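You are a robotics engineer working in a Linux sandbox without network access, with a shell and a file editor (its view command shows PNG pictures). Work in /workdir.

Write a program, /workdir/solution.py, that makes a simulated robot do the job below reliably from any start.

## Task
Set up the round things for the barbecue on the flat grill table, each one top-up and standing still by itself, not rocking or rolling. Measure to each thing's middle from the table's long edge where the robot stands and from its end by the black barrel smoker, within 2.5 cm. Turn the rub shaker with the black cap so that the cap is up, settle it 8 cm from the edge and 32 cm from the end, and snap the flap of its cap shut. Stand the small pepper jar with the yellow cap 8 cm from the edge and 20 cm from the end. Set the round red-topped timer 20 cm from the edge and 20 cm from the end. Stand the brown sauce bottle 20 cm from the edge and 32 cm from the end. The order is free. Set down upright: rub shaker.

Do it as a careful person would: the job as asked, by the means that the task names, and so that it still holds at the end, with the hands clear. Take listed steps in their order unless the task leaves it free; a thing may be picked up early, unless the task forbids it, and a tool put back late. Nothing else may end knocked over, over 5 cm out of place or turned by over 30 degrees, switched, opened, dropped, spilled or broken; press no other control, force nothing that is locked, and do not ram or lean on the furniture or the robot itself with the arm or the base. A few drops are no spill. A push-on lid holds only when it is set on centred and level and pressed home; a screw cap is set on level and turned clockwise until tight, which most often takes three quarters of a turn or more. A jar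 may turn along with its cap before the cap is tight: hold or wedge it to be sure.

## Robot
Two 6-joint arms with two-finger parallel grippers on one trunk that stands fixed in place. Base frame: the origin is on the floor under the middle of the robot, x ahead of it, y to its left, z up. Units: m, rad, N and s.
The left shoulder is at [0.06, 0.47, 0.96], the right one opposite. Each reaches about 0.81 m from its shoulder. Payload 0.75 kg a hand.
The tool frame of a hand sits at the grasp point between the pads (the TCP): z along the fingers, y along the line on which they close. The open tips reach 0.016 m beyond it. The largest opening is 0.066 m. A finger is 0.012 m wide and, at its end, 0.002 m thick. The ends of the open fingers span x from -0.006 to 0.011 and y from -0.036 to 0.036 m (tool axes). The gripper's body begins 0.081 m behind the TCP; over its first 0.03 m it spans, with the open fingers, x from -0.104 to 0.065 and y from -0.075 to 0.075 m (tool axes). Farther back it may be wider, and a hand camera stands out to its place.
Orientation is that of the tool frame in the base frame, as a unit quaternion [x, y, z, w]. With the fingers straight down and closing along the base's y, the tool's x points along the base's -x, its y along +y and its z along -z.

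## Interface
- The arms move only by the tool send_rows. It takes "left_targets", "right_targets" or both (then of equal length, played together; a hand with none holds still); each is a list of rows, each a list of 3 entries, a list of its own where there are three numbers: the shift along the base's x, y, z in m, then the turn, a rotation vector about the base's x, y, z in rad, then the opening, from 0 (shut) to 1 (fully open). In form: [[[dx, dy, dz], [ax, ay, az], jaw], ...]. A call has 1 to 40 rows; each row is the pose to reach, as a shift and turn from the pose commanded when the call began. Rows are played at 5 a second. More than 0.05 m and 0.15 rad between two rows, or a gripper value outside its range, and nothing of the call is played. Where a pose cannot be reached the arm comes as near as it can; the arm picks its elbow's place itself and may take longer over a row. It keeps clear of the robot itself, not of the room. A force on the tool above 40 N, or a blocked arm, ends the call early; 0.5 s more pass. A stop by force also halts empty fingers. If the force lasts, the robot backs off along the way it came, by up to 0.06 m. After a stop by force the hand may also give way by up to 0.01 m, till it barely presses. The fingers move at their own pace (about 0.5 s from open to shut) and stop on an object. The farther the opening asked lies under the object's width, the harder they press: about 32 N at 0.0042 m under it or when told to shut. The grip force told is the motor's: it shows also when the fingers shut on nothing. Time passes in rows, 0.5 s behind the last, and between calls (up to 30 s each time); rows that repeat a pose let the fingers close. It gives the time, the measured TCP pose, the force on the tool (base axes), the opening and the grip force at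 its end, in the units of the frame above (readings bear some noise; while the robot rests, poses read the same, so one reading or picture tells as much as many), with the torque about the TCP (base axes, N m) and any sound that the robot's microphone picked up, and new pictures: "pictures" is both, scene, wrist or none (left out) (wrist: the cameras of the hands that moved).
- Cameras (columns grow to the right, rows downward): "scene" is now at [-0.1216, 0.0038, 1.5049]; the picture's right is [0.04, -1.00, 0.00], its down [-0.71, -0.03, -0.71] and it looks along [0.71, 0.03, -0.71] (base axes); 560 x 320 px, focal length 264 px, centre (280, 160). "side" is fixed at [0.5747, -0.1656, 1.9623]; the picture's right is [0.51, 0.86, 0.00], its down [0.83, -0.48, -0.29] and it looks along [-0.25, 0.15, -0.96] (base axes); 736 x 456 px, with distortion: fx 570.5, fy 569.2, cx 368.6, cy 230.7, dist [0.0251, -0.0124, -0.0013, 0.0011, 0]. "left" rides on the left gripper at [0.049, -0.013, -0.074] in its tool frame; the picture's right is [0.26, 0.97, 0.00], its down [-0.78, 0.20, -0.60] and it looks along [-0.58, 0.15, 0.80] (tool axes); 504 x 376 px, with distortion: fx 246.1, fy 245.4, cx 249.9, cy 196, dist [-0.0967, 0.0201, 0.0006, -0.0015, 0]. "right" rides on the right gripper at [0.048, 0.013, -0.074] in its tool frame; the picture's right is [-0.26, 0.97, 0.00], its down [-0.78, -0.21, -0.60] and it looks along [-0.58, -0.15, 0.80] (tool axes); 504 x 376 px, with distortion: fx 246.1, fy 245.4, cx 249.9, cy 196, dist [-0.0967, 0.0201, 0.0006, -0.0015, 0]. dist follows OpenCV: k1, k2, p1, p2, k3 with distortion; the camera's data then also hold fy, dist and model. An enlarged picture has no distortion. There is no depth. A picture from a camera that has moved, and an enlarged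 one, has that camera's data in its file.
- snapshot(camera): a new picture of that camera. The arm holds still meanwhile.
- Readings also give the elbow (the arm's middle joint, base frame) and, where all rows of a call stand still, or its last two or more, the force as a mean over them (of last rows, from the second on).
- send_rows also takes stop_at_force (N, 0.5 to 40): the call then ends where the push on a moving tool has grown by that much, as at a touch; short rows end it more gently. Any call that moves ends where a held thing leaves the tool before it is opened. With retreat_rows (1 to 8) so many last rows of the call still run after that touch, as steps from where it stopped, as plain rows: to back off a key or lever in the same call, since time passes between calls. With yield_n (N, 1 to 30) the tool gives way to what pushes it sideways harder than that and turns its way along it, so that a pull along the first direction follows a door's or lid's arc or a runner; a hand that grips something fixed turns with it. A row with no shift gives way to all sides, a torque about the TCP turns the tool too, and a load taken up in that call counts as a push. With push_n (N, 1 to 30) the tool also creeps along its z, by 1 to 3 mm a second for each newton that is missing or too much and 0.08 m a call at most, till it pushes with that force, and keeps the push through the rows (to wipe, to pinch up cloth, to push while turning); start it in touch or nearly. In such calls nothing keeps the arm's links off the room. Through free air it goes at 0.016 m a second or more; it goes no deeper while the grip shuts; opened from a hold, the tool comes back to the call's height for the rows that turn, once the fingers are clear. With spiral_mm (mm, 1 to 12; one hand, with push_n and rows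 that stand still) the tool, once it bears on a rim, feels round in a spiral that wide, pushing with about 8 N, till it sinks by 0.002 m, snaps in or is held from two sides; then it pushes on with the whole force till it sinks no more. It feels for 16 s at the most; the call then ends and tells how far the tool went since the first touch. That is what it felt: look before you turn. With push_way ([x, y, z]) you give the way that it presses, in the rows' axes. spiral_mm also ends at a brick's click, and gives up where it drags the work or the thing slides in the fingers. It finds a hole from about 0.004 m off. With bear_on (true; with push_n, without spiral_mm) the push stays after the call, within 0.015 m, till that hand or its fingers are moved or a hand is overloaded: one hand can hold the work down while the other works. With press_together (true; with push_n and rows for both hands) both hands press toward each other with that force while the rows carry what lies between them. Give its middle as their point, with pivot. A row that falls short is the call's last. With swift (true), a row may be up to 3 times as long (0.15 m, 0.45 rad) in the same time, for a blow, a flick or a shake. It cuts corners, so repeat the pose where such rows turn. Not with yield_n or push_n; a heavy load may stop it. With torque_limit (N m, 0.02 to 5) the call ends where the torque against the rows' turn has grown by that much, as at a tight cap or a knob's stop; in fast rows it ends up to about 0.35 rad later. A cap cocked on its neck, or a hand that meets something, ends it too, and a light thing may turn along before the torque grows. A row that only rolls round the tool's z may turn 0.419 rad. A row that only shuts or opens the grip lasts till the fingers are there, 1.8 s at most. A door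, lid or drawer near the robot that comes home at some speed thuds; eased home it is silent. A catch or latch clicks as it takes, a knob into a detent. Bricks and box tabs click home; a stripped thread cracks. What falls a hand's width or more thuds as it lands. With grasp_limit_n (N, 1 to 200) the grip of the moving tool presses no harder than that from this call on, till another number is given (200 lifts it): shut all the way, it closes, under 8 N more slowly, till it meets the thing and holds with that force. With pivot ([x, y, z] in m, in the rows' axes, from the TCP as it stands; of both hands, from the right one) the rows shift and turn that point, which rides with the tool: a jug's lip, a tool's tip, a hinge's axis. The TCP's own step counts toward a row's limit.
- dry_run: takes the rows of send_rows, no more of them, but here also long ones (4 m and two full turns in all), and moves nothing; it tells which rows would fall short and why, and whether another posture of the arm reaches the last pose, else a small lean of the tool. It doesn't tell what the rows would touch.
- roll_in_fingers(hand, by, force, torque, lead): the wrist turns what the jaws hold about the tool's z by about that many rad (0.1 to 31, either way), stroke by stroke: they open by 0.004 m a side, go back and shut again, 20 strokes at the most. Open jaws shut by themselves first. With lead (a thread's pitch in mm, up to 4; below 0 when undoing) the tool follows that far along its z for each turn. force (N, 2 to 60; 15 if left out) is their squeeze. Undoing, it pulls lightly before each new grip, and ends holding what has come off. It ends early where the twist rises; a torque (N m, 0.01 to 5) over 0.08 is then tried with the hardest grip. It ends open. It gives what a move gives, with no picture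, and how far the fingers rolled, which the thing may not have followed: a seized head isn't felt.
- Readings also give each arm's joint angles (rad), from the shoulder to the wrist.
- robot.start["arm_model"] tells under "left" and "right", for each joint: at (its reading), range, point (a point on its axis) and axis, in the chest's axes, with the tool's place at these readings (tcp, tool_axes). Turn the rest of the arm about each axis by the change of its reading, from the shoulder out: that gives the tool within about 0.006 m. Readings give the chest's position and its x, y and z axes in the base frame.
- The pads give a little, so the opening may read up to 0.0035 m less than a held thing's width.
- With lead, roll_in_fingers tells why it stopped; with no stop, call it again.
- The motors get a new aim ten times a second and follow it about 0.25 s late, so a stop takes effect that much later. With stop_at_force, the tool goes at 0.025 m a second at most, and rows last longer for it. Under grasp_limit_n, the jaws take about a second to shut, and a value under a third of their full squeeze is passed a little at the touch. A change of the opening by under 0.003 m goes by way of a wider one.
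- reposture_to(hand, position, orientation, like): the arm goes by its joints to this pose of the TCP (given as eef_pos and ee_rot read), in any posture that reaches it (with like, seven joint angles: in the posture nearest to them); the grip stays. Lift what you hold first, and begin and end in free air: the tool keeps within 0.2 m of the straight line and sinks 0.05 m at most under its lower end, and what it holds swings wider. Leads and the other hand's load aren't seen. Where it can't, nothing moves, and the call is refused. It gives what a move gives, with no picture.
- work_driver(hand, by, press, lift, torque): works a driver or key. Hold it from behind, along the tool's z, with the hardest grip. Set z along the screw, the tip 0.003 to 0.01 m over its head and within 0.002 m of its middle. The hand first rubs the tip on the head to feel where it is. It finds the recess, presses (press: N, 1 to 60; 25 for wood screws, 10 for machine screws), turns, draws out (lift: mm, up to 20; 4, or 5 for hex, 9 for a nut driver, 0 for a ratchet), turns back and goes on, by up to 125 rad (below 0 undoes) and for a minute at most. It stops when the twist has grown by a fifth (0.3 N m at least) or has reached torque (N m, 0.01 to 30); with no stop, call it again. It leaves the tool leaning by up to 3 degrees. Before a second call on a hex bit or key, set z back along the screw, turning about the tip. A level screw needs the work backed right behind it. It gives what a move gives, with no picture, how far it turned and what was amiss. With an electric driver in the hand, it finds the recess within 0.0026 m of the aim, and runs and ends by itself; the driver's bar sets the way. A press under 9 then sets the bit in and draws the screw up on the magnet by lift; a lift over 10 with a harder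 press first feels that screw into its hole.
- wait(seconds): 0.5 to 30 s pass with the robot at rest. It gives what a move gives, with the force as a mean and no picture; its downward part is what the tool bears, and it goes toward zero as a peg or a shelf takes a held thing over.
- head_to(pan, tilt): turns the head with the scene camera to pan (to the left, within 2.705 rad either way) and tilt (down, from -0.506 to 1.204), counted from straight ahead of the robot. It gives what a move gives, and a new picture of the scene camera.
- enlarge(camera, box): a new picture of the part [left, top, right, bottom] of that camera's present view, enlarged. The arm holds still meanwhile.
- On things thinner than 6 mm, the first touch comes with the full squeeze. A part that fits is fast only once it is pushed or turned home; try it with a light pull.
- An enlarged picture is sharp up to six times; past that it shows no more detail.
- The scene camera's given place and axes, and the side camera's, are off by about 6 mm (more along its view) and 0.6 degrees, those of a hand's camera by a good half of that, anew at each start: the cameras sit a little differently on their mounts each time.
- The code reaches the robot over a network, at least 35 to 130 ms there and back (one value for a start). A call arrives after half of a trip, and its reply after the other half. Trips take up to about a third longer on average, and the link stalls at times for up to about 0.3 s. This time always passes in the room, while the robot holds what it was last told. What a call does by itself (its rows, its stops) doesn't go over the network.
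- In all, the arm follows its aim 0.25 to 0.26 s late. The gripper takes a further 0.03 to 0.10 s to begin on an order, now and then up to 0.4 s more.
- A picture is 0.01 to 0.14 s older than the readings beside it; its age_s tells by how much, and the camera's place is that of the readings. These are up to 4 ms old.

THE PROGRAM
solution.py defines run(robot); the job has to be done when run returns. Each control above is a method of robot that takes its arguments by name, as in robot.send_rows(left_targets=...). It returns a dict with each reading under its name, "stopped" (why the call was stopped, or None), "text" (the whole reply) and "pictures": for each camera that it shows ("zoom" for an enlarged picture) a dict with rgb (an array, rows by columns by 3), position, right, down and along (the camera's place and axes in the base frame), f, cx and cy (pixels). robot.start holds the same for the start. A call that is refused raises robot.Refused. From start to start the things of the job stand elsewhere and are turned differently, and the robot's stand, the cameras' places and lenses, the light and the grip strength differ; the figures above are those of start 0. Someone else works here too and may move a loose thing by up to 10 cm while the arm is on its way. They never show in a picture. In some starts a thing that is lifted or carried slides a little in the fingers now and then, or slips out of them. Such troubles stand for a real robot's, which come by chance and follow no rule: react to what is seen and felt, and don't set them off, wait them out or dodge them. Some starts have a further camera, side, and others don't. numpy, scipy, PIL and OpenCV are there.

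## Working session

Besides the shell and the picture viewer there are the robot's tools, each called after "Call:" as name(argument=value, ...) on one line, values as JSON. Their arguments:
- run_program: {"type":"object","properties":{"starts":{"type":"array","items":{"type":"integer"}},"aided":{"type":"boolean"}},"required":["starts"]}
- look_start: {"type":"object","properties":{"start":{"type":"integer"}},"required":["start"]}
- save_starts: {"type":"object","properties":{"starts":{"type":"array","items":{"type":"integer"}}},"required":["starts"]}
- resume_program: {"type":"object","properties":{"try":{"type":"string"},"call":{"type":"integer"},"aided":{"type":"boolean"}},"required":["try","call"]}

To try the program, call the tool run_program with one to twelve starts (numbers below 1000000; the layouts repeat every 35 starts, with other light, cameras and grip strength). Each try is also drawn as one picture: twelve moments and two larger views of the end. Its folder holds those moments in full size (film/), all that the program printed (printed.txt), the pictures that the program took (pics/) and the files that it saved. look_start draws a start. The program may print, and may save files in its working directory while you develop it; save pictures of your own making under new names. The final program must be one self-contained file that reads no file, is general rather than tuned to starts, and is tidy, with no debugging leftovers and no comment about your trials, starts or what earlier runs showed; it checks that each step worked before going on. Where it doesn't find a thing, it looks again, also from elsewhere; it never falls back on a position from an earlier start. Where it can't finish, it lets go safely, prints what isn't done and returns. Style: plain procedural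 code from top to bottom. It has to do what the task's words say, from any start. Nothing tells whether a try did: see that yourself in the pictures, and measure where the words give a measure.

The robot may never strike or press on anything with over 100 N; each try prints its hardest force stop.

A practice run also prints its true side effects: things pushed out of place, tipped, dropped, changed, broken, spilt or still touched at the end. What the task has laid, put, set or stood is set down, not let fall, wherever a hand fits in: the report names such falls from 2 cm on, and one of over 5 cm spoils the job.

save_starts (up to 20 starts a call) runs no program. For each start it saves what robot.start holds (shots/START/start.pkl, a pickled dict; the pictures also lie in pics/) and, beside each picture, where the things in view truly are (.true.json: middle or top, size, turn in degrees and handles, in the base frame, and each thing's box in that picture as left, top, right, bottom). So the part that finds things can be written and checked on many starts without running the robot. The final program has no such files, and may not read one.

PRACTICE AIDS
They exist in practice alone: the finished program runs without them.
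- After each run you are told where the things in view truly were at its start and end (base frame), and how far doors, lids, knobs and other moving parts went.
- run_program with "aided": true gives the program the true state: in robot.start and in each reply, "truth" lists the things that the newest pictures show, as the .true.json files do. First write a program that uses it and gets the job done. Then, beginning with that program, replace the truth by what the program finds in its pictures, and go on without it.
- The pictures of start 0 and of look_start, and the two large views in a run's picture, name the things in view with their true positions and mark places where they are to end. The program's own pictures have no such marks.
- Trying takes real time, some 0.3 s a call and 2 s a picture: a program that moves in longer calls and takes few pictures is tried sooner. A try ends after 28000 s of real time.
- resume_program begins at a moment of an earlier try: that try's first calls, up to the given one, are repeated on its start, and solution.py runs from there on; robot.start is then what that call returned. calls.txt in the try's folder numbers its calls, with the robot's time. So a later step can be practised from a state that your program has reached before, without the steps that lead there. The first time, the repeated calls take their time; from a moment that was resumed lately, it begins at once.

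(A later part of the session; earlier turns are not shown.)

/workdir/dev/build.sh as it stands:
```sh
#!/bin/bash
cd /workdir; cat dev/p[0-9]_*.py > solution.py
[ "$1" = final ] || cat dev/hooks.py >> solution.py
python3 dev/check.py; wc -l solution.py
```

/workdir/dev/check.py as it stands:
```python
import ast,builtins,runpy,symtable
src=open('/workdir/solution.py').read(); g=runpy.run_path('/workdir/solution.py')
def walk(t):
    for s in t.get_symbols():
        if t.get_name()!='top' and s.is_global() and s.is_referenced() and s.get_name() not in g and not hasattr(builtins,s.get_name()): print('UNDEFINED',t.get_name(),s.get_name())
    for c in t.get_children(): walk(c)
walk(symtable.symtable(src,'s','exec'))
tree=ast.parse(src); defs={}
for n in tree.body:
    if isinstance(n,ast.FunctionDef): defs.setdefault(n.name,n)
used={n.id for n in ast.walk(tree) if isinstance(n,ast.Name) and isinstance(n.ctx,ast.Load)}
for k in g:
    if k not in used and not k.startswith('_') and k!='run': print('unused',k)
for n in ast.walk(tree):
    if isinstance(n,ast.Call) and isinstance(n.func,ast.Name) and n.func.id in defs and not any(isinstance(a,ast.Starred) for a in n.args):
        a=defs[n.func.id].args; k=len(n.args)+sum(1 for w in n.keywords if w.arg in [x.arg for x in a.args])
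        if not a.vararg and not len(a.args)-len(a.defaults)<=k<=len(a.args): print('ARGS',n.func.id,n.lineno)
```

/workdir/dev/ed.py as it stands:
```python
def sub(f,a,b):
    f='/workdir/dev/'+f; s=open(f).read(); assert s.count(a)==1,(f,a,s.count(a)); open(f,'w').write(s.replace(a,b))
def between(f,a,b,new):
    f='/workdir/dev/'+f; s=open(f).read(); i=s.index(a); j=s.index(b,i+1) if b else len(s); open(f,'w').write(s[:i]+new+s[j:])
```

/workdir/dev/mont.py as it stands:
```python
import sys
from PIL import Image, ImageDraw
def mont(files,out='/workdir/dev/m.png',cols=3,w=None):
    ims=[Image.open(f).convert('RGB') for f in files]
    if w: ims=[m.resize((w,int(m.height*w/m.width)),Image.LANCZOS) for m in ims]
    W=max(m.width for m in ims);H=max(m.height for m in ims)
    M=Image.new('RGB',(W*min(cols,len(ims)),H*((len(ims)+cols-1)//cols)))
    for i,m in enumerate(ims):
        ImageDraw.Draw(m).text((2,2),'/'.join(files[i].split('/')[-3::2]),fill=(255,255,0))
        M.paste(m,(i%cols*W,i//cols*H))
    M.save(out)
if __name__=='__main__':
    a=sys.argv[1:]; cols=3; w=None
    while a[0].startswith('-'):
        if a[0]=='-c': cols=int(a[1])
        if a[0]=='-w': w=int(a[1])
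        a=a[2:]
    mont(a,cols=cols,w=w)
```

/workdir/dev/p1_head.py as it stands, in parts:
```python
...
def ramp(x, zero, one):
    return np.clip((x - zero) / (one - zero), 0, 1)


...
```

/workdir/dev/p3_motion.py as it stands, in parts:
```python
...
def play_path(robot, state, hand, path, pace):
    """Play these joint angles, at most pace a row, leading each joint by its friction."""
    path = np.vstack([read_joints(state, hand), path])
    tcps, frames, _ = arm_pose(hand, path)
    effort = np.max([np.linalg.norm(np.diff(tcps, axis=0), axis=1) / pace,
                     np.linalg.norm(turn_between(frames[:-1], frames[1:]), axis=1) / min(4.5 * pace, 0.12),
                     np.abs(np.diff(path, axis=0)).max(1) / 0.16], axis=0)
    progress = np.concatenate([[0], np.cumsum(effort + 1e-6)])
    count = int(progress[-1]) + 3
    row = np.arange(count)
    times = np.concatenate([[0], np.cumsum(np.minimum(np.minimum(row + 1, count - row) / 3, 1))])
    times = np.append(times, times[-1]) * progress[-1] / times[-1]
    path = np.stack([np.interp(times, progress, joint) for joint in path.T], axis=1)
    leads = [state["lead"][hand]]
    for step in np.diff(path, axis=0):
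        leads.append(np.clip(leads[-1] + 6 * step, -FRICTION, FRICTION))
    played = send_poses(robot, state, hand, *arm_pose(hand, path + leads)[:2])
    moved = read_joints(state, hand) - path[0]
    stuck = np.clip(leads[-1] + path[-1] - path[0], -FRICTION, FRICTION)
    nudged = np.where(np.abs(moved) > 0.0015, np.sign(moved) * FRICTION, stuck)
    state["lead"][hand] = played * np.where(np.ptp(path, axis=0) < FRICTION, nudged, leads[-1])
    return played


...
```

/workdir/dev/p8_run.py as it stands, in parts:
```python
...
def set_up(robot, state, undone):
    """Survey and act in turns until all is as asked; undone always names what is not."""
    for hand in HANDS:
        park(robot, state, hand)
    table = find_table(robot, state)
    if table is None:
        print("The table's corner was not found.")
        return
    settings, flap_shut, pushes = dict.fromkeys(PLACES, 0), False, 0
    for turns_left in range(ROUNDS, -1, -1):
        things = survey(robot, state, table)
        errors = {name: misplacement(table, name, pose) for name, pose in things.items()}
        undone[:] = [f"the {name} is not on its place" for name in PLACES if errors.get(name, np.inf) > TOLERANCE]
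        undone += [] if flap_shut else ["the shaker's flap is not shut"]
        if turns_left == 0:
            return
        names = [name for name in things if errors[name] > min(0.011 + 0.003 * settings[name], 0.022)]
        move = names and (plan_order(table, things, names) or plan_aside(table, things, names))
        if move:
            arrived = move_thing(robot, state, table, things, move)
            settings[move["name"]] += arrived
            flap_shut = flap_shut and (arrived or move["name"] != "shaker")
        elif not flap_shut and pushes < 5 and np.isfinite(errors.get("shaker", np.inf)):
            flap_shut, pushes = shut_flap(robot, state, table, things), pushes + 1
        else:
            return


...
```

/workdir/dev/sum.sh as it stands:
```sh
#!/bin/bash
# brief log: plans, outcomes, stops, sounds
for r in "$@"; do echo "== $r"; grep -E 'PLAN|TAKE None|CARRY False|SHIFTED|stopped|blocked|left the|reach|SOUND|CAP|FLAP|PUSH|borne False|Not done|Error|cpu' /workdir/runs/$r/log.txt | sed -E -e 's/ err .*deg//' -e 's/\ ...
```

```bash
cd /workdir/dev; python3 - <<'E'
from ed import *
sub('p8_run.py','min(0.011 + 0.003 * settings[name], 0.022)','min(0.006 + 0.002 * settings[name], 0.016)')
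sub('p3_motion.py','''                     np.abs(np.diff(path, axis=0)).max(1) / 0.16], axis=0)''','''                     np.abs(np.diff(path, axis=0)).max(1) / (0.025 + 0.135 * ramp(path[1:, 2], 1.05, 1.7))], axis=0)''')
sub('p3_motion.py','''    """Play these joint angles, at most pace a row, leading each joint by its friction."""''','''    """Play these joint angles, at most pace a row and slower at long reach, leading each joint by its friction."""''')
E
./build.sh; cd ..; grep -B8 -A3 'PUSH None' runs/015_start13/log.txt | cut -c1-140; grep -A40 'PLAN timer' runs/015_start9/log.txt | cut -c1-130 | head -44
```

```text
1301 solution.py
133     mv r [ 0.3017 -0.4676  1.161 ] err [1.4 2.4 3. ] lat 2.4 2.4deg F [-10.6, 1.4, -13.4] w 0.066  
135     mv l [ 0.3121 -0.0967  0.9726] err [  1.   -1.2 -12.3] lat -5.7 2.2deg F [-9.6, 20.8, -1.8] w 0.066  
136    near shaker 0.48 vs expected [-5.4  6.3 -4.3] axis [0.028 0.026 0.999]
   CAP az -124 el 45 holes 2.20 dir 36 hinge 155 0.16
138     mv l [0.3039 0.4714 1.1682] err [ 3.6  1.4 10.2] lat 1.4 2.6deg F [0.3, -1.4, 3.2] w 0.066  
140     mv r [ 0.3182 -0.1168  0.9995] err [-0.9 -0.8 -7. ] lat 0.2 2.5deg F [3.2, 2.4, 6.8] w 0.066  
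141     mv r [ 0.3194 -0.1143  1.0048] err [ 0.3  1.7 -1.7] lat -1.4 0.3deg F [13.4, 17.0, 5.2] w 0.066  
142    near shaker 0.29 vs expected [ 7.2 -0.5 -7.9] axis [-0.022  0.052  0.998]
PUSH None
144     mv r [ 0.3013 -0.4716  1.1666] err [ 1.  -1.6  8.6] lat -1.6 2.7deg F [0.8, 1.0, 5.4] w 0.066  
FLAP False
145   find bottle 0.45 bottle~ 0.34 jar 0.59 timer 0.66 shaker 0.53 shaker~ 0.43 bottle 0.45 bottle~ 0.34
PLAN timer/r c5.2 sl0.95 az40>170 [ 0.3983 -0.2128  0.8   ]
38     mv r [ 0.4988 -0.0917  0.93  ] err [-5.3 -2.1 -9.8] lat 1.8 0.7deg F [1.1, 2.0, 5.8] w 0.0655  
40    near timer 0.58 vs expected [ 2.6 -9.8 -6.9] axis [-0.011  0.057  0.998]
   merged [ 0.5679 -0.0415  0.8206] [-2.8 -0.6  0. ]
41     mv r [ 0.5315 -0.0718  0.8843] err [-0.8 -0.4 -1.3] lat 0.3 0.5deg F [-14.6, -12.2, 1.1] w 0.0655  
43    near timer 0.63 vs expected [ 1.3 -0.5  0.5] axis [-0.009  0.061  0.998]
   merged [ 0.5694 -0.0421  0.8211] [-3.1 -0.5  0.7]
44     mv r [ 0.5493 -0.0601  0.8587] err [ 0.8 -0.4 -0.6] lat -0.8 0.6deg F [-15.2, -11.1, 2.1] w 0.0655  
46    near timer 0.59 vs expected [ 0.7  0.6 -0.9] axis [-0.     0.068  0.998]
   merged [ 0.5699 -0.0414  0.8207] [-3.4 -0.4  0.7]
47     mv r [ 0.5533 -0.055   0.8501] err [-0.6 -0.1  0.1] lat 0.3 0.5deg F [-14.4, -12.9, 1.5] w 0.0655  
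48     mv r [ 0.5684 -0.043   0.8191] err [-1.5 -1.6 -1.6] lat -0.1 0.4deg F [-13.7, -10.8, 3.6] w 0.0655  
      TRUTH kitchen timer ((0.571, -0.045, 0.817), 0, None)
49     jaw 0.0 0.061 [ 0.5688 -0.0426  0.819 ] 24.6  
TAKE (array([12.4,  0. , 21.1]), array([ 3.5, -4.2, -5.3]), array([ 1.9,  1.9, -2.2]))
      TRUTH kitchen timer ((0.57, -0.045, 0.845), 1, None)
51     mv r [ 0.5684 -0.0434  0.8468] err [ -0.4  -0.8 -14.4] lat 0.3 1.2deg F [0.7, 0.5, -10.3] w 0.061  
      TRUTH kitchen timer ((0.571, -0.043, 0.861), 1, None)
52     mv r [ 0.5687 -0.0416  0.8619] err [-0.1  1.   0.7] lat 0.8 0.5deg F [19.0, 17.0, -6.2] w 0.061  
      TRUTH kitchen timer ((0.405, -0.212, 0.878), 5, None)
53     mv r [ 0.4057 -0.2164  0.8823] err [ 1.9  0.9 21.4] lat -2.3 4.4deg F [-16.5, -7.9, -2.4] w 0.061  
      TRUTH kitchen timer ((0.402, -0.213, 0.832), 6, None)
54     mv r [ 0.4019 -0.2169  0.8362] err [-2.   0.5  1.1] lat -0.2 0.4deg F [3.2, 1.2, 2.4] w 0.061  
CARRY True
      TRUTH kitchen timer ((0.401, -0.212, 0.827), 6, None)
55     mv r [ 0.4012 -0.2165  0.8316] err [-0.7  0.4 -0.6] lat -0.3 0.3deg F [1.5, 0.4, 3.0] w 0.061  
      TRUTH kitchen timer ((0.403, -0.212, 0.824), 6, None)
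56     mv r [ 0.4028 -0.2164  0.8284] err [0.9 0.5 0.8] lat -0.7 0.2deg F [-9.7, -4.2, 3.1] w 0.061  
      TRUTH kitchen timer ((0.402, -0.215, 0.82), 5, None)
57     mv r [ 0.4017 -0.2186  0.8242] err [-0.2 -1.7 -0.2] lat 1.7 0.5deg F [-9.3, -5.5, 3.2] w 0.061  
      TRUTH kitchen timer ((0.402, -0.213, 0.82), 5, None)
58     mv r [ 0.4014 -0.2169  0.8244] err [-0.5  0.   4.2] lat -0.1 0.4deg F [-4.3, -5.8, 8.9] w 0.061  
      TRUTH kitchen timer ((0.402, -0.212, 0.819), 3, None)
59     mv r [ 0.4017 -0.2163  0.8221] err [-0.2  0.6  1.7] lat -0.6 0.5deg F [14.4, 3.9, 13.5] w 0.0614  
      TRUTH kitchen timer ((0.402, -0.212, 0.819), 4, None)
60     mv r [ 0.4017 -0.216   0.8222] err [-0.2  0.9  4.1] lat -1.1 0.3deg F [-15.8, -9.2, 13.5] w 0.0614  
      TRUTH kitchen timer ((0.402, -0.212, 0.819), 3, None)
   borne True
      TRUTH kitchen timer ((0.402, -0.212, 0.817), 0, None)
62     jaw 1.0 0.0661 [ 0.401  -0.2154  0.8206] 0.0  
63     mv r [ 0.4369 -0.2224  0.8738] err [ 0.8  0.7 -1. ] lat -0.8 0.4deg F [-18.6, -8.2, -0.7] w 0.0661  
```

View /workdir/runs/015_start9/film.png

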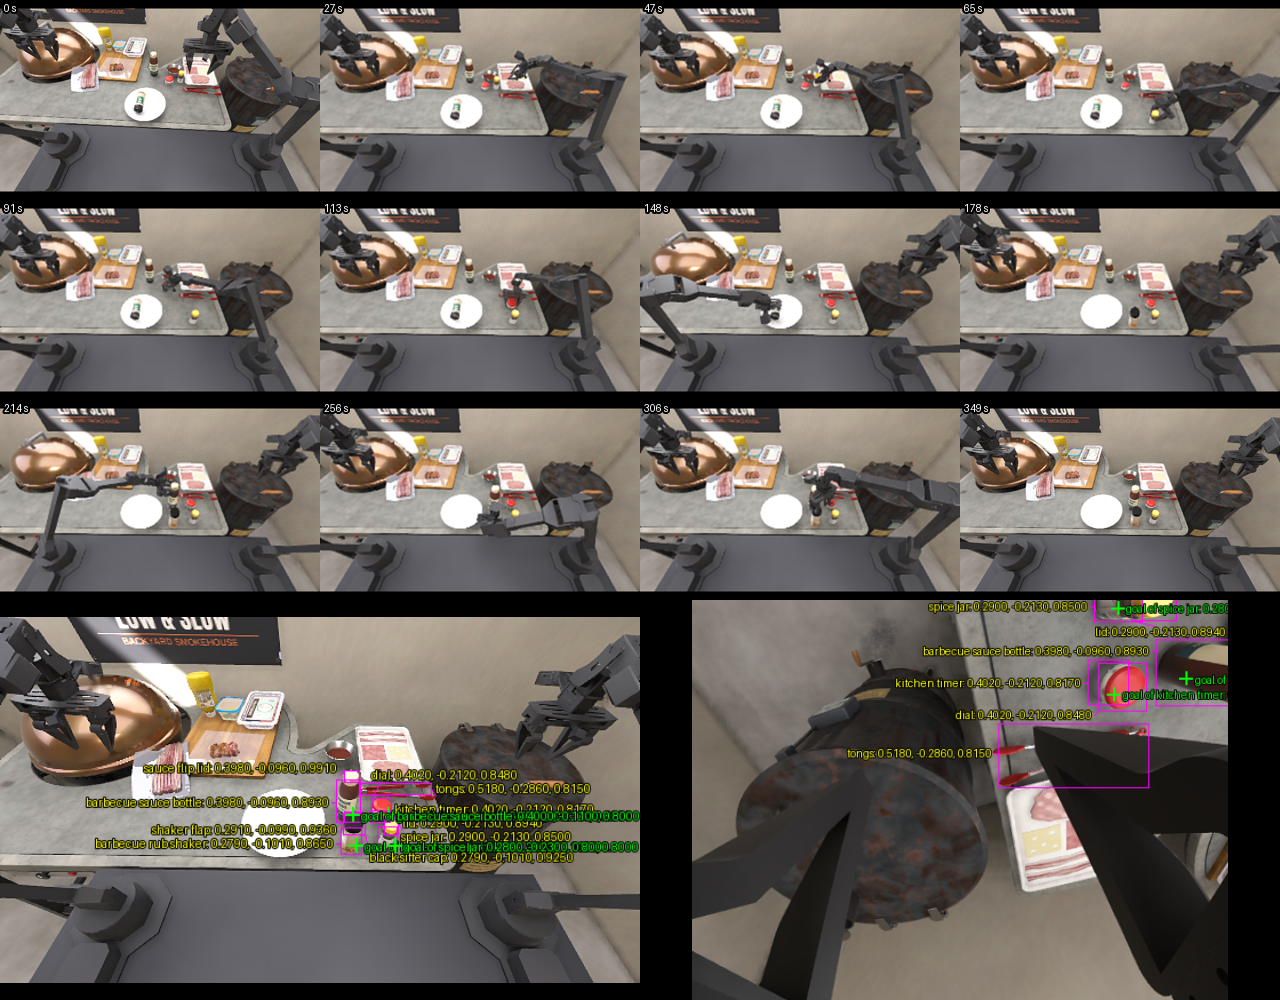

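Call:
run_program(starts=[1,3,4,6,7,12], aided=true)

```text
start 1: the program ran to its end; ended at 483 s after 250 calls; force stops 0; side effects: none; picture: runs/016_start1/film.png
truly, at the start (base frame, m): barbecue rub shaker middle [0.416, 0.194, 0.834], turned -89.0 degrees; grill table front top [0.38, 0.485, 0.8], turned -90.0 degrees; shaker flap middle [0.334, 0.193, 0.84], turned to 62.0 degrees (shut 0.0, open 130.0); spice jar middle [0.64, -0.08, 0.85], turned -90.0 degrees; kitchen timer middle [0.559, -0.043, 0.817], turned -37.0 degrees; barbecue sauce bottle middle [0.655, 0.099, 0.893], turned -120.0 degrees; black sifter cap middle [0.357, 0.196, 0.834], turned -89.0 degrees
truly, at the end (base frame, m): barbecue rub shaker middle [0.331, -0.06, 0.865], turned 37.0 degrees; grill table front top [0.38, 0.485, 0.8], turned -90.0 degrees; shaker flap middle [0.343, -0.056, 0.936], turned to -0.0 degrees (shut 0.0, open 130.0); spice jar middle [0.322, -0.182, 0.85], turned -160.0 degrees; kitchen timer middle [0.445, -0.182, 0.817], turned -45.0 degrees; barbecue sauce bottle middle [0.452, -0.066, 0.893], turned 131.0 degrees; lid middle [0.322, -0.182, 0.894], turned -160.0 degrees
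truly, parts that move: shaker flap turns from 0 (shut) to 130 (open) degrees: 62 at the start, -0 to 62 on the way, -0 at the end; dial turns from 0 (shut) to 355 (open) degrees: 0 at the start, 0 to 0 on the way, 0 at the end; sauce flip lid turns from 0 (shut) to 150 (open) degrees: -0 at the start, -0 to 0.6 on the way, -0 at the end; red igniter button slides from 0 (shut) to 7 (open) mm: -0 at the start, -0 to -0 on the way, -0 at the end
All four things stand on their places, flap shut.

start 3: the program ran to its end; ended at 236 s after 121 calls; force stops 0; side effects: none; picture: runs/016_start3/film.png
truly, at the start (base frame, m): barbecue rub shaker middle [0.366, 0.294, 0.834], turned -89.0 degrees; grill table front top [0.33, 0.585, 0.8], turned -90.0 degrees; shaker flap middle [0.284, 0.293, 0.84], turned to 62.0 degrees (shut 0.0, open 130.0); spice jar middle [0.563, 0.036, 0.85], turned -85.0 degrees; kitchen timer middle [0.46, 0.061, 0.817], turned -11.0 degrees; barbecue sauce bottle middle [0.551, 0.127, 0.893], turned -13.0 degrees; sauce flip lid middle [0.551, 0.126, 0.991], turned to -0.0 degrees (shut 0.0, open 150.0); black sifter cap middle [0.307, 0.296, 0.834], turned -89.0 degrees; dinner plate middle [0.36, 0.26, 0.812], turned -90.0 degrees; smoker lid middle [0.599, -0.561, 0.872], turned to -0.0 degrees (shut 0.0, open 102.0); dial middle [0.46, 0.061, 0.848], turned to 0.0 degrees (shut 0.0, open 355.0)
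truly, at the end (base frame, m): barbecue rub shaker middle [0.315, 0.053, 0.827], turned 139.0 degrees; grill table front top [0.33, 0.585, 0.8], turned -90.0 degrees; shaker flap middle [0.37, 0.115, 0.822], turned to 67.3 degrees (shut 0.0, open 130.0); spice jar middle [0.285, -0.076, 0.85], turned -4.0 degrees; kitchen timer middle [0.399, -0.083, 0.817], turned -13.0 degrees; barbecue sauce bottle middle [0.403, 0.036, 0.893], turned -12.0 degrees; dinner plate middle [0.36, 0.26, 0.812], turned -90.0 degrees; smoker lid middle [0.599, -0.561, 0.872], turned to -0.0 degrees (shut 0.0, open 102.0)
truly, parts that move: shaker flap turns from 0 (shut) to 130 (open) degrees: 62 at the start, 61.3 to 67.4 on the way, 67.3 at the end; sauce flip lid turns from 0 (shut) to 150 (open) degrees: -0 at the start, -0 to -0 on the way, -0 at the end; smoker lid turns from 0 (shut) to 102 (open) degrees: -0 at the start, -0 to -0 on the way, -0 at the end; dial turns from 0 (shut) to 355 (open) degrees: 0 at the start, 0 to 0 on the way, 0 at the end
Not done: the shaker is not on its place; the shaker's flap is not shut.

start 4: the program ran to its end; ended at 452 s after 216 calls; force stops 2, the hardest at 40 N; side effects: none; picture: runs/016_start4/film.png
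truly, at the start (base frame, m): barbecue rub shaker middle [0.366, 0.144, 0.834], turned -89.0 degrees; grill table front top [0.33, 0.435, 0.8], turned -90.0 degrees; shaker flap middle [0.284, 0.143, 0.84], turned to 62.0 degrees (shut 0.0, open 130.0); spice jar middle [0.478, -0.098, 0.85], turned -5.0 degrees; kitchen timer middle [0.55, 0.011, 0.817], turned 31.0 degrees; barbecue sauce bottle middle [0.646, 0.066, 0.893], turned 8.0 degrees; lid middle [0.478, -0.098, 0.894], turned -5.0 degrees
truly, at the end (base frame, m): barbecue rub shaker middle [0.284, -0.116, 0.865], turned 47.0 degrees; grill table front top [0.33, 0.435, 0.8], turned -90.0 degrees; shaker flap middle [0.295, -0.11, 0.936], turned to -0.0 degrees (shut 0.0, open 130.0); spice jar middle [0.28, -0.235, 0.85], turned 15.0 degrees; kitchen timer middle [0.398, -0.234, 0.817], turned 80.0 degrees; barbecue sauce bottle middle [0.398, -0.109, 0.893], turned -30.0 degrees; lid middle [0.28, -0.235, 0.894], turned 15.0 degrees; dial middle [0.398, -0.234, 0.848], turned to 0.7 degrees (shut 0.0, open 355.0); sauce flip lid middle [0.398, -0.11, 0.991], turned to -0.0 degrees (shut 0.0, open 150.0); black sifter cap middle [0.284, -0.116, 0.925], turned 47.0 degrees
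truly, parts that move: shaker flap turns from 0 (shut) to 130 (open) degrees: 62 at the start, -0 to 62 on the way, -0 at the end; dial turns from 0 (shut) to 355 (open) degrees: 0 at the start, 0 to 2.3 on the way, 0.7 at the end; sauce flip lid turns from 0 (shut) to 150 (open) degrees: -0 at the start, -0 to -0 on the way, -0 at the end
All four things stand on their places, flap shut.

start 6: the program ran to its end; ended at 401 s after 192 calls; force stops 2, the hardest at 40 N; side effects: none; picture: runs/016_start6/film.png
truly, at the start (base frame, m): barbecue rub shaker middle [0.366, 0.144, 0.834], turned -89.0 degrees; grill table front top [0.33, 0.435, 0.8], turned -90.0 degrees; shaker flap middle [0.284, 0.143, 0.84], turned to 62.0 degrees (shut 0.0, open 130.0); spice jar middle [0.504, -0.076, 0.85], turned -157.0 degrees; kitchen timer middle [0.546, 0.022, 0.817], turned -178.0 degrees; barbecue sauce bottle middle [0.662, 0.071, 0.893], turned 108.0 degrees; black sifter cap middle [0.307, 0.145, 0.834], turned -89.0 degrees; lid middle [0.504, -0.076, 0.894], turned -157.0 degrees; dinner plate middle [0.36, 0.11, 0.812], turned -90.0 degrees
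truly, at the end (base frame, m): barbecue rub shaker middle [0.282, -0.107, 0.865], turned 39.0 degrees; grill table front top [0.33, 0.435, 0.8], turned -90.0 degrees; shaker flap middle [0.293, -0.103, 0.936], turned to -0.0 degrees (shut 0.0, open 130.0); spice jar middle [0.283, -0.23, 0.85], turned -159.0 degrees; kitchen timer middle [0.404, -0.232, 0.817], turned -169.0 degrees; barbecue sauce bottle middle [0.402, -0.107, 0.893], turned 68.0 degrees; lid middle [0.283, -0.23, 0.894], turned -159.0 degrees; dial middle [0.404, -0.232, 0.848], turned to 0.0 degrees (shut 0.0, open 355.0); sauce flip lid middle [0.402, -0.107, 0.991], turned to -0.0 degrees (shut 0.0, open 150.0); black sifter cap middle [0.282, -0.107, 0.925], turned 39.0 degrees
truly, parts that move: shaker flap turns from 0 (shut) to 130 (open) degrees: 62 at the start, -0 to 62 on the way, -0 at the end; dial turns from 0 (shut) to 355 (open) degrees: 0 at the start, 0 to 0 on the way, 0 at the end; sauce flip lid turns from 0 (shut) to 150 (open) degrees: -0 at the start, -0 to -0 on the way, -0 at the end
All four things stand on their places, flap shut.

start 7: the program ran to its end; ended at 536 s after 250 calls; force stops 0; side effects: none; picture: runs/016_start7/film.png
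truly, at the start (base frame, m): barbecue rub shaker middle [0.366, 0.144, 0.834], turned -89.0 degrees; grill table front top [0.33, 0.435, 0.8], turned -90.0 degrees; shaker flap middle [0.284, 0.143, 0.84], turned to 62.0 degrees (shut 0.0, open 130.0); spice jar middle [0.58, -0.126, 0.85], turned -83.0 degrees; kitchen timer middle [0.464, -0.078, 0.817], turned -110.0 degrees; barbecue sauce bottle middle [0.58, 0.047, 0.893], turned 174.0 degrees; dial middle [0.464, -0.078, 0.848], turned to 0.0 degrees (shut 0.0, open 355.0); sauce flip lid middle [0.58, 0.047, 0.991], turned to -0.0 degrees (shut 0.0, open 150.0); lid middle [0.58, -0.126, 0.894], turned -83.0 degrees
truly, at the end (base frame, m): barbecue rub shaker middle [0.282, -0.109, 0.865], turned 64.0 degrees; grill table front top [0.33, 0.435, 0.8], turned -90.0 degrees; shaker flap middle [0.291, -0.101, 0.936], turned to -0.0 degrees (shut 0.0, open 130.0); spice jar middle [0.274, -0.227, 0.85], turned -81.0 degrees; kitchen timer middle [0.392, -0.231, 0.817], turned -107.0 degrees; barbecue sauce bottle middle [0.399, -0.115, 0.893], turned 162.0 degrees; lid middle [0.274, -0.227, 0.894], turned -81.0 degrees; dial middle [0.392, -0.231, 0.848], turned to 0.0 degrees (shut 0.0, open 355.0); sauce flip lid middle [0.4, -0.114, 0.991], turned to -0.0 degrees (shut 0.0, open 150.0); black sifter cap middle [0.282, -0.109, 0.925], turned 64.0 degrees; tongs middle [0.518, -0.286, 0.815], turned -90.0 degrees
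truly, parts that move: shaker flap turns from 0 (shut) to 130 (open) degrees: 62 at the start, 0 to 62 on the way, -0 at the end; dial turns from 0 (shut) to 355 (open) degrees: 0 at the start, 0 to 0 on the way, 0 at the end; sauce flip lid turns from 0 (shut) to 150 (open) degrees: -0 at the start, -0 to -0 on the way, -0 at the end
All four things stand on their places, flap shut.

start 12: the program ran to its end; ended at 352 s after 179 calls; force stops 2, the hardest at 40 N; side effects: none; picture: runs/016_start12/film.png
truly, at the start (base frame, m): barbecue rub shaker middle [0.416, 0.294, 0.834], turned -89.0 degrees; grill table front top [0.38, 0.585, 0.8], turned -90.0 degrees; shaker flap middle [0.334, 0.293, 0.84], turned to 62.0 degrees (shut 0.0, open 130.0); spice jar middle [0.628, 0.123, 0.85], turned -157.0 degrees; kitchen timer middle [0.515, 0.054, 0.817], turned 179.0 degrees; barbecue sauce bottle middle [0.734, 0.22, 0.893], turned -27.0 degrees; black sifter cap middle [0.357, 0.296, 0.834], turned -89.0 degrees; dinner plate middle [0.41, 0.26, 0.812], turned -90.0 degrees
truly, at the end (base frame, m): barbecue rub shaker middle [0.334, 0.044, 0.865], turned 76.0 degrees; grill table front top [0.38, 0.585, 0.8], turned -90.0 degrees; shaker flap middle [0.34, 0.054, 0.936], turned to -0.0 degrees (shut 0.0, open 130.0); spice jar middle [0.333, -0.075, 0.85], turned -156.0 degrees; kitchen timer middle [0.452, -0.076, 0.817], turned 170.0 degrees; barbecue sauce bottle middle [0.452, 0.046, 0.893], turned -28.0 degrees; dinner plate middle [0.41, 0.26, 0.812], turned -90.0 degrees
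truly, parts that move: shaker flap turns from 0 (shut) to 130 (open) degrees: 62 at the start, -0 to 62 on the way, -0 at the end; dial turns from 0 (shut) to 355 (open) degrees: 0 at the start, 0 to 0 on the way, 0 at the end; sauce flip lid turns from 0 (shut) to 150 (open) degrees: -0 at the start, -0 to -0 on the way, -0 at the end
Not done: the shaker is not on its place.
```

```bash
cd /workdir; sed -i 's/|SOUND|CAP|FLAP|PUSH|/|thud|FLAP False|PUSH (None|False)|/' dev/sum.sh; W=110 dev/sum.sh $(cd runs; ls -d 016_*)
```

```text
== 016_start1
PLAN timer/r c5.1 sl0.95 az30>10 [ 0.4568 -0.1748 0.8 ]
TAKE None
PLAN timer/r c0.7 sl0.68 az0>-10 [ 0.4568 -0.1748 0.8 ]
PLAN jar/r c3.0 sl0.70 az30>-40 [ 0.3368 -0.1749 0.8 ]
PLAN bottle/l c0.7 sl0.35 az-10>-10 [ 0.4567 -0.0548 0.8 ]
CARRY False
 SOUND ['heard: thud']
95 mv l [0.3351 0.4521 1.208 ] F [-8.4, 3.6, -10.1] w 0.0 stopped in row 24 (left hand): the held thing left t
PLAN shaker/l c2.9 sl0.40 az-1>-120 [ 0.3367 -0.0549 0.8 ]
113 mv l [0.4167 0.2025 0.875 ] F [6.3, -5.5, 2.3] w 0.0 stopped in row 7 (left hand): the held thing left the
CARRY False
PLAN shaker/l c3.1 sl0.70 az-7>-120 [ 0.3367 -0.0549 0.8 ]
PLAN shaker/l c0.4 sl0.55 az-120>-120 [ 0.3367 -0.0549 0.8 ]
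PLAN bottle/l c0.8 sl0.25 az-148>-90 [ 0.4567 -0.0548 0.8 ]
CARRY False
192 mv l [0.4227 0.5141 0.8781] F [-0.8, 0.3, 1.2] w 0.0 stopped in row 1 (left hand): the held thing left the
PLAN bottle/l c1.2 sl0.40 az-103>-90 [ 0.4567 -0.0548 0.8 ]
cpu 76
== 016_start12
PLAN timer/l c0.9 sl0.68 az-20>-30 [ 0.4506 -0.0792 0.8 ]
PLAN jar/l c0.4 sl0.85 az-30>-30 [ 0.3306 -0.0786 0.8 ]
PLAN bottle/l c0.9 sl0.20 az-0>0 [0.4512 0.0408 0.8 ]
83 mv l [0.7281 0.2083 0.9555] F [-5.2, 2.4, 0.2] w 0.0561 STOP row 5 40 N 
86 mv l [0.7215 0.2052 0.9598] F [-21.2, 11.0, 0.9] w 0.0561 STOP row 5 40 N 
PLAN bottle/r c0.3 sl0.65 az40>40 [0.4512 0.0408 0.8 ]
PLAN shaker/l c3.4 sl0.40 az-28>-80 [0.3312 0.0414 0.8 ]
Not done: the shaker is not on its place.
cpu 46
== 016_start3
PLAN timer/l c0.5 sl0.95 az-30>-30 [ 0.3931 -0.0809 0.8 ]
PLAN jar/r c3.7 sl0.70 az60>140 [ 0.2731 -0.0806 0.8 ]
PLAN shaker/l c3.5 sl0.40 az-1>-140 [0.2733 0.0394 0.8 ]
PLAN bottle/l c2.9 sl0.80 az-40>-40 [0.3933 0.0391 0.8 ]
Not done: the shaker is not on its place; the shaker's flap is not shut.
cpu 33
== 016_start4
PLAN jar/r c0.4 sl0.85 az100>120 [ 0.2808 -0.227 0.8 ]
PLAN timer/r c6.3 sl0.68 az60>80 [ 0.4008 -0.2272 0.8 ]
51 mv r [ 0.416 -0.2214 0.8998] F [-11.0, -3.9, 3.4] w 0.0 stopped in row 22 (right hand): the held thing left
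CARRY False
PLAN timer/r c1.7 sl1.25 az110>-170 [ 0.4008 -0.2272 0.8 ]
PLAN shaker/l c2.9 sl0.40 az-1>-120 [ 0.2811 -0.107 0.8 ]
PLAN bottle/l c0.8 sl0.35 az-50>-90 [ 0.4011 -0.1072 0.8 ]
130 mv l [0.6407 0.0587 0.9593] F [-2.1, 1.6, 0.2] w 0.0563 STOP row 3 40 N 
132 mv l [0.6289 0.0526 0.9532] F [-18.5, 10.1, 0.0] w 0.0563 STOP row 5 40 N 
PLAN bottle/r c0.4 sl0.65 az110>110 [ 0.4011 -0.1072 0.8 ]
PUSH None
FLAP False
cpu 51
== 016_start6
PLAN jar/r c0.4 sl0.85 az-0>0 [ 0.2827 -0.2342 0.8 ]
PLAN timer/r c6.3 sl0.68 az70>80 [ 0.4027 -0.2333 0.8 ]
PLAN jar/r c0.4 sl0.85 az-20>-20 [ 0.2827 -0.2342 0.8 ]
PLAN shaker/l c3.2 sl0.40 az-28>-120 [ 0.2818 -0.1142 0.8 ]
PLAN bottle/l c1.0 sl0.20 az-50>-90 [ 0.4018 -0.1133 0.8 ]
141 mv l [0.6596 0.0763 0.9596] F [-7.5, 4.3, 0.0] w 0.0564 STOP row 3 40 N 
143 mv l [0.6545 0.0729 0.9566] F [-14.5, 7.5, 0.3] w 0.0564 STOP row 4 40 N 
cpu 50
== 016_start7
PLAN timer/r c0.5 sl0.95 az-10>-10 [ 0.4038 -0.2322 0.8 ]
PLAN jar/r c0.6 sl0.85 az0>0 [ 0.2838 -0.232 0.8 ]
PLAN bottle/l c0.3 sl0.65 az-40>-50 [ 0.404 -0.1122 0.8 ]
PLAN bottle/l c0.2 sl0.65 az-60>-60 [ 0.404 -0.1122 0.8 ]
PLAN shaker/l c2.7 sl0.40 az-27>-90 [ 0.284 -0.112 0.8 ]
PLAN shaker/r c0.5 sl0.70 az-30>-30 [ 0.284 -0.112 0.8 ]
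PUSH None
PUSH None
FLAP False
cpu 50
```

```bash
cd /workdir; cat > dev/lg.sh <<'E'
#!/bin/bash
# lg.sh run from to : log lines between two call numbers
awk -v a=$2 -v b=$3 '{ if ($1 ~ /^[0-9]+$/) c=$1+0; if (c>=a && c<=b) print }' /workdir/runs/$1/log.txt | sed -E -e 's/\(the readings.*//' -e 's/stopped in (row [0-9]+).*passed its limit at/STOP \1/' -e 's/np\.//g' -e 's/array//g' -e 's/barbecue //' -e 's/, None\)//' -e 's/ +/ /g' -e 's/\[ /[/g' | cut -c1-${W:-150}
E
chmod +x dev/lg.sh; dev/lg.sh 016_start1 80 99; echo; dev/lg.sh 016_start3 80 121
```

```text
80 mv l [0.5875 0.126 0.9859] err [-1.9 1. -3.1] lat 0.5 0.5deg F [-13.3, 9.2, 0.9] w 0.0659 
81 mv l [0.5899 0.1269 0.9879] err [0.5 1.9 -1.1] lat 1.9 0.5deg F [-10.3, 10.6, 2.4] w 0.0659 
83 near bottle 0.40 vs expected [0.8 -1.5 -2.6] axis [0.009 -0.042 0.999]
 merged [0.6636 0.1093 0.96 ] [2.1 -0.3 0.9]
84 mv l [0.619 0.115 0.9746] err [-1.2 -2. -1.5] lat -2.2 0.5deg F [-13.8, 10.8, 2.0] w 0.0659 
86 near bottle 0.38 vs expected [-2.4 0.7 -2.8] axis [0.016 -0.043 0.999]
 merged [0.6621 0.1097 0.9581] [2.1 -0.5 1. ]
87 mv l [0.629 0.116 0.9698] err [0.2 0.5 -0.6] lat 0.5 0.2deg F [-14.3, 11.2, 2.9] w 0.0659 
88 mv l [0.6615 0.1089 0.9565] err [-0.6 -0.8 -1.6] lat -0.9 0.2deg F [-16.3, 10.5, 2.9] w 0.0659 
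 TRUTH sauce bottle ((0.656, 0.099, 0.893), 0
89 jaw 0.0 0.0559 [0.662 0.109 0.9566] 26.5 
TAKE (([144.9, -0. , 53. ]), ([-5.7, 1.3, 2. ]), ([-1.6, -0.2, 1.7]))
 TRUTH sauce bottle ((0.655, 0.101, 0.896), 1
91 mv l [0.6615 0.1093 0.9579] err [-0.9 -0.2 -23.2] lat -1.3 2.1deg F [-0.3, -0.6, -12.4] w 0.0559 
 TRUTH sauce bottle ((0.66, 0.1, 0.919), 1
92 mv l [0.6651 0.11 0.9806] err [2.7 0.5 -0.5] lat 0.9 0.0deg F [1.3, -2.7, -13.6] w 0.0559 
 TRUTH sauce bottle ((0.477, -0.043, 0.897), 14
 TRUTH sauce flip lid ((0.478, -0.066, 0.992), None, 0.4)
93 mv l [0.4509 -0.051 1.0002] err [-0.6 2.1 19.1] lat 2.8 1.7deg F [-7.4, 22.1, 0.2] w 0.0147 
CARRY False
 TRUTH sauce bottle ((0.4, -0.034, 0.906), 18
 TRUTH sauce flip lid ((0.415, -0.059, 0.999), None, 0.6)
94 mv l [0.3888 -0.0443 1.0115] err [-0.9 -1.9 -9. ] lat -2.3 0.9deg F [9.2, -23.6, -7.3] w 0.0147 
 SOUND ['heard: thud']
 TRUTH sauce bottle ((0.428, 0.512, 0.83), 89
 TRUTH sauce flip lid ((0.51, 0.564, 0.832), None, 0.0)
95 mv l [0.3351 0.4521 1.208 ] err [34.8 -17.9 50. ] lat -17.9 17.2deg F [-8.4, 3.6, -10.1] w 0.0 stopped in row 24 (left hand): the held thing left t
 TRUTH sauce bottle ((0.424, 0.518, 0.83), 90
96 jaw 1.0 0.0659 [0.3349 0.452 1.2083] 0.1 
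97 find bottle 0.31 bottle~ 0.30 jar 0.58 timer 0.65 shaker 0.20 shaker~ 0.69 bottle 0.31 bottle~ 0.30
98 find bottle 0.33 bottle~ 0.64
98 SURVEY {'jar': ([-7.4, -2.8], True_), 'timer': ([-1.8, -2.0], True_), 'shaker': ([153.6, 258.2], False_), 'bottle': ([-108.9, 532.1], False_)}
PLAN shaker/l c2.9 sl0.40 az-1>-120 [0.3367 -0.0549 0.8 ]

80 mv l [0.2829 0.0398 0.8873] err [0.1 0.8 -1.2] lat -0.8 0.6deg F [1.0, -1.2, 4.4] w 0.0528 
CARRY True
 TRUTH rub shaker ((0.279, 0.026, 0.891), 27
81 mv l [0.2833 0.0405 0.8843] err [0.4 0.7 1. ] lat -0.3 0.2deg F [1.9, -1.4, 4.0] w 0.0528 
 TRUTH rub shaker ((0.278, 0.025, 0.887), 27
82 mv l [0.2822 0.0397 0.8806] err [-0.7 -0.1 0.3] lat -0.3 0.2deg F [-0.8, 3.2, 3.6] w 0.0528 
 TRUTH rub shaker ((0.28, 0.025, 0.883), 27
83 mv l [0.2832 0.0398 0.8767] err [0.3 0. 0.1] lat 0.2 0.7deg F [2.9, -1.8, 3.6] w 0.0528 
 TRUTH rub shaker ((0.28, 0.024, 0.881), 27
84 mv l [0.2836 0.039 0.8742] err [0.7 -0.8 1.5] lat 1.2 0.6deg F [-9.1, 5.9, 3.4] w 0.0528 
 TRUTH rub shaker ((0.278, 0.024, 0.875), 27
85 mv l [0.2823 0.0395 0.869 ] err [-0.6 -0.3 -1.2] lat -0.2 0.6deg F [-10.9, 10.1, 4.6] w 0.0528 
 TRUTH rub shaker ((0.281, 0.024, 0.871), 26
86 mv l [0.2844 0.0392 0.8642] err [1.5 -0.6 -0.8] lat 1.3 0.8deg F [2.5, -1.4, 3.6] w 0.0528 
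 TRUTH rub shaker ((0.279, 0.024, 0.869), 27
87 mv l [0.2824 0.0398 0.8626] err [-0.5 -0. 2.4] lat -0.1 0.3deg F [-12.3, 11.5, 4.6] w 0.0528 
 TRUTH rub shaker ((0.28, 0.024, 0.869), 28
88 mv l [0.2836 0.0394 0.8622] err [0.7 -0.4 3.6] lat 1.0 0.6deg F [-12.4, 11.2, 11.1] w 0.0528 
 borne True
 TRUTH rub shaker ((0.287, 0.037, 0.865), 40
 TRUTH shaker flap ((0.328, 0.075, 0.924), None, 61.3)
90 jaw 1.0 0.066 [0.2842 0.0408 0.8601] 0.1 
 TRUTH rub shaker ((0.332, 0.042, 0.827), 90
 TRUTH shaker flap ((0.403, 0.084, 0.822), None, 67.4)
91 mv l [0.3321 0.0744 0.8845] err [-0.4 -1. -1.9] lat 0.4 0.5deg F [-8.1, 4.8, -3.7] w 0.066 
 TRUTH rub shaker ((0.332, 0.041, 0.827), 90
92 mv l [0.3057 0.4675 1.1764] err [5.4 -2.5 18.4] lat -2.5 3.1deg F [12.2, -0.9, 10.0] w 0.066 
93 find bottle 0.58 jar 0.56 timer 0.67 shaker 0.24 shaker~ 0.41 shaker 0.24 shaker~ 0.41
93 SURVEY {'bottle': ([148.4, 84.5], True_), 'jar': ([4.9, 3.6], True_), 'timer': ([-0.2, -3.2], True_), 'shaker': ([300.0, 106.3], False_)}
PLAN bottle/l c2.9 sl0.80 az-40>-40 [0.3933 0.0391 0.8 ]
94 mv l [0.4645 0.1854 1.05 ] err [-1.9 -1.5 -7. ] lat -2.3 0.6deg F [0.7, -0.9, 6.2] w 0.066 
96 near bottle 0.58 vs expected [7.1 3.5 -10.7] axis [-0.028 -0.103 0.994]
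 merged [0.546 0.1179 0.9487] [5.2 -1.2 0. ]
97 mv l [0.5028 0.1551 1.0034] err [-0.4 1.3 -2.7] lat 0.5 0.3deg F [-10.4, 9.3, -1.5] w 0.066 
98 mv l [0.5022 0.1541 1.0062] err [-1. 0.3 0.1] lat -0.4 0.5deg F [-9.7, 8.0, -4.6] w 0.066 
100 near bottle 0.58 vs expected [1.9 1.4 1.4] axis [-0.03 -0.109 0.994]
 merged [0.5484 0.1199 0.9497] [5.7 -1.2 -1.5]
101 mv l [0.5234 0.1409 0.9839] err [0.2 -0.1 0.5] lat 0.1 0.7deg F [-13.8, 8.3, -0.6] w 0.066 
103 near bottle 0.45 vs expected [-0.3 0.2 -0.3] axis [-0.029 -0.109 0.994]
 merged [0.5481 0.1198 0.9494] [5.9 -1.4 -1.6]
104 mv l [0.5279 0.1361 0.9755] err [-0.9 0.1 0.3] lat -0.5 0.2deg F [-12.3, 10.8, -0.6] w 0.066 
105 mv l [0.547 0.1198 0.9487] err [-1.1 0. -0.7] lat -0.8 0.5deg F [-12.3, 10.1, 1.0] w 0.066 
 TRUTH sauce bottle ((0.551, 0.126, 0.893), 0
106 jaw 0.0 0.0593 [0.5476 0.1194 0.9489] 22.0 
TAKE (([107.6, 0. , 112.4]), ([6.8, -4.1, -6.6]), ([-2.8, 2.7, 4.9]))
 TRUTH sauce bottle ((0.552, 0.124, 0.958), 1
108 mv l [0.5501 0.1192 1.0138] err [2.3 -0.2 -17. ] lat -0.1 1.9deg F [1.7, -1.0, -13.0] w 0.0588 
 TRUTH sauce bottle ((0.553, 0.123, 0.975), 3
109 mv l [0.5491 0.1187 1.0303] err [1.3 -0.7 -0.5] lat 0.3 0.8deg F [19.7, -13.3, -1.2] w 0.0588 
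 TRUTH sauce bottle ((0.397, 0.039, 0.978), 2
110 mv l [0.3973 0.0357 1.0362] err [-1.6 0.8 4.5] lat -0.0 0.7deg F [10.2, -13.5, -4.9] w 0.0588 
 TRUTH rub shaker ((0.334, 0.037, 0.828), 90
 TRUTH shaker flap ((0.386, 0.102, 0.824), None, 67.3)
 TRUTH sauce bottle ((0.402, 0.041, 0.916), 5
111 mv l [0.3984 0.0394 0.9754] err [-0.9 3.7 10.4] lat 3.1 1.4deg F [-0.2, -1.9, 2.8] w 0.0588 
 TRUTH rub shaker ((0.323, 0.046, 0.828), 90
 TRUTH sauce bottle ((0.4, 0.04, 0.904), 3
112 mv l [0.3991 0.037 0.9632] err [-0.2 1.3 -1.8] lat 0.7 0.9deg F [-10.1, 14.6, -5.6] w 0.0585 
CARRY True
 TRUTH rub shaker ((0.328, 0.042, 0.828), 90
 TRUTH sauce bottle ((0.4, 0.038, 0.902), 4
113 mv l [0.3981 0.0356 0.9614] err [-1. -1.4 2.2] lat -1.5 1.0deg F [0.8, -1.3, 1.2] w 0.0585 
 TRUTH rub shaker ((0.322, 0.047, 0.828), 90
 TRUTH sauce bottle ((0.401, 0.042, 0.897), 3
114 mv l [0.4005 0.0394 0.9566] err [1.4 2.4 -0.8] lat 2.6 0.9deg F [1.0, -0.4, 1.3] w 0.0585 
 TRUTH rub shaker ((0.315, 0.053, 0.827), 90
 TRUTH sauce bottle ((0.399, 0.037, 0.895), 3
115 mv l [0.3979 0.0353 0.9537] err [-1.2 -1.7 1.1] lat -2.0 0.5deg F [1.5, -1.5, 3.7] w 0.0585 
 TRUTH sauce bottle ((0.4, 0.038, 0.894), 3
116 mv l [0.3989 0.0361 0.9539] err [-0.2 -0.9 4.2] lat -0.5 0.7deg F [-2.0, 0.7, 1.7] w 0.0585 
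 TRUTH sauce bottle ((0.4, 0.039, 0.895), 3
 borne True
 TRUTH sauce bottle ((0.403, 0.036, 0.893), 0
118 jaw 1.0 0.066 [0.3992 0.039 0.9528] 0.0 
119 mv l [0.3656 0.059 1.0066] err [1.2 -4.7 4.7] lat -2.3 0.9deg F [9.6, -15.3, -1.7] w 0.066 
120 mv l [0.3037 0.4698 1.1678] err [3.4 -0.2 9.8] lat -0.2 0.7deg F [-1.3, -1.1, 1.8] w 0.066 
121 find bottle 0.54 bottle~ 0.30 jar 0.57 timer 0.67 shaker 0.32 shaker~ 0.53 shaker 0.32 shaker~ 0.53
121 SURVEY {'bottle': ([2.1, -6.0], True_), 'jar': ([4.9, 3.6], True_), 'timer': ([-0.3, -3.2], True_), 'shaker': ([-9.4, -38.8], False_)}
Not done: the shaker is not on its place; the shaker's flap is not shut.
cpu 33
```

```bash
cd /workdir; dev/lg.sh 016_start3 60 80; ls runs/016_start3/dbg_09[0-3]* runs/016_start3/dbg_121* runs/016_start12/dbg_179*; dev/lg.sh 016_start12 179 179; python3 dev/mont.py -c 2 -w 560 runs/016_start3/dbg_093_* runs/016_start3/dbg_121* runs/016_start12/dbg_179*
```

```text
60 mv r [0.3026 -0.4672 1.1695] err [2.3 2.8 11.5] lat 2.8 2.7deg F [4.3, 1.8, 6.6] w 0.066 
61 find bottle 0.58 jar 0.57 timer 0.69 shaker 0.24 shaker~ 0.70
61 SURVEY {'bottle': ([148.5, 84.6], True_), 'jar': ([4.9, 3.6], True_), 'timer': ([-0.3, -3.2], True_), 'shaker': ([153.8, 253.1], False_)}
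PLAN shaker/l c3.5 sl0.40 az-1>-140 [0.2733 0.0394 0.8 ]
63 mv l [0.301 0.2958 0.96 ] err [-4. 2.1 2. ] lat -2.0 3.2deg F [0.6, 1.1, 6.6] w 0.066 
65 near shaker 0.47 vs expected [16.4 11.1 -0. ] axis [-0.994 0.1 0.033]
 merged [0.371 0.3101 0.8274] [-0.1 0. -4.4]
66 mv l [0.341 0.3107 0.9018] err [-1.3 0.3 -0.2] lat -0.2 0.7deg F [0.0, -1.9, 6.2] w 0.066 
68 near shaker 0.58 vs expected [-7.9 -8.7 0. ] axis [-0.991 0.133 0.033]
 merged [0.365 0.2953 0.8277] [5.3 -0.5 -5.6]
69 mv l [0.3477 0.2947 0.8713] err [-0.5 -0.8 -0.3] lat 0.8 0.5deg F [-7.9, 8.2, 3.0] w 0.066 
71 near shaker 0.57 vs expected [-0.7 -1.9 -0. ] axis [-0.993 0.116 0.03 ]
 merged [0.3646 0.2927 0.8278] [6.7 -0.5 -5.8]
72 mv l [0.3503 0.2936 0.8614] err [-1.4 0.7 0. ] lat -0.6 0.5deg F [-8.2, 7.0, 2.9] w 0.066 
73 mv l [0.3526 0.2899 0.8621] err [0.9 -3. 0.7] lat 2.8 0.9deg F [-1.9, 1.7, 4.4] w 0.066 
74 mv l [0.3523 0.2955 0.8612] err [0.6 2.6 -0.2] lat -2.6 0.5deg F [1.3, 0.0, 3.9] w 0.066 
75 mv l [0.3646 0.2917 0.8279] err [-0. -1. 0.1] lat 1.0 0.5deg F [-8.6, 6.0, 4.8] w 0.066 
 TRUTH rub shaker ((0.367, 0.293, 0.834), 89
76 jaw 0.0 0.0504 [0.3663 0.2914 0.8281] 21.4 
TAKE (([66.3, -0. , 28.2]), ([9.4, -0.5, 0.4]), ([4.2, 0.4, 7.8]))
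 TRUTH rub shaker ((0.368, 0.293, 0.87), 55
 TRUTH shaker flap ((0.305, 0.292, 0.922), None, 62.4)
78 mv l [0.364 0.2918 0.871 ] err [-2.3 0.4 -1.3] lat -0.0 0.9deg F [2.6, -0.2, -10.4] w 0.0525 
 TRUTH rub shaker ((0.28, 0.025, 0.918), 26
 TRUTH shaker flap ((0.315, 0.047, 0.989), None, 62.5)
79 mv l [0.2847 0.0394 0.9107] err [1.9 0.4 -3.8] lat 0.3 2.1deg F [-13.2, 12.0, 1.6] w 0.0528 
 TRUTH rub shaker ((0.279, 0.025, 0.894), 27
 TRUTH shaker flap ((0.314, 0.049, 0.965), None, 62.4)
80 mv l [0.2829 0.0398 0.8873] err [0.1 0.8 -1.2] lat -0.8 0.6deg F [1.0, -1.2, 4.4] w 0.0528 
CARRY True
 TRUTH rub shaker ((0.279, 0.026, 0.891), 27
runs/016_start12/dbg_179_26.jpg
runs/016_start3/dbg_093_12.jpg
runs/016_start3/dbg_121_16.jpg
179 find shaker 0.37 shaker~ 0.47 shaker 0.37 shaker~ 0.47
179 SURVEY {'bottle': ([-1.9, 2.9], True_), 'jar': ([1.5, 3.8], True_), 'timer': ([1.3, 2.3], True_), 'shaker': ([758.4, 790.8], False_)}
Not done: the shaker is not on its place.
cpu 46
```

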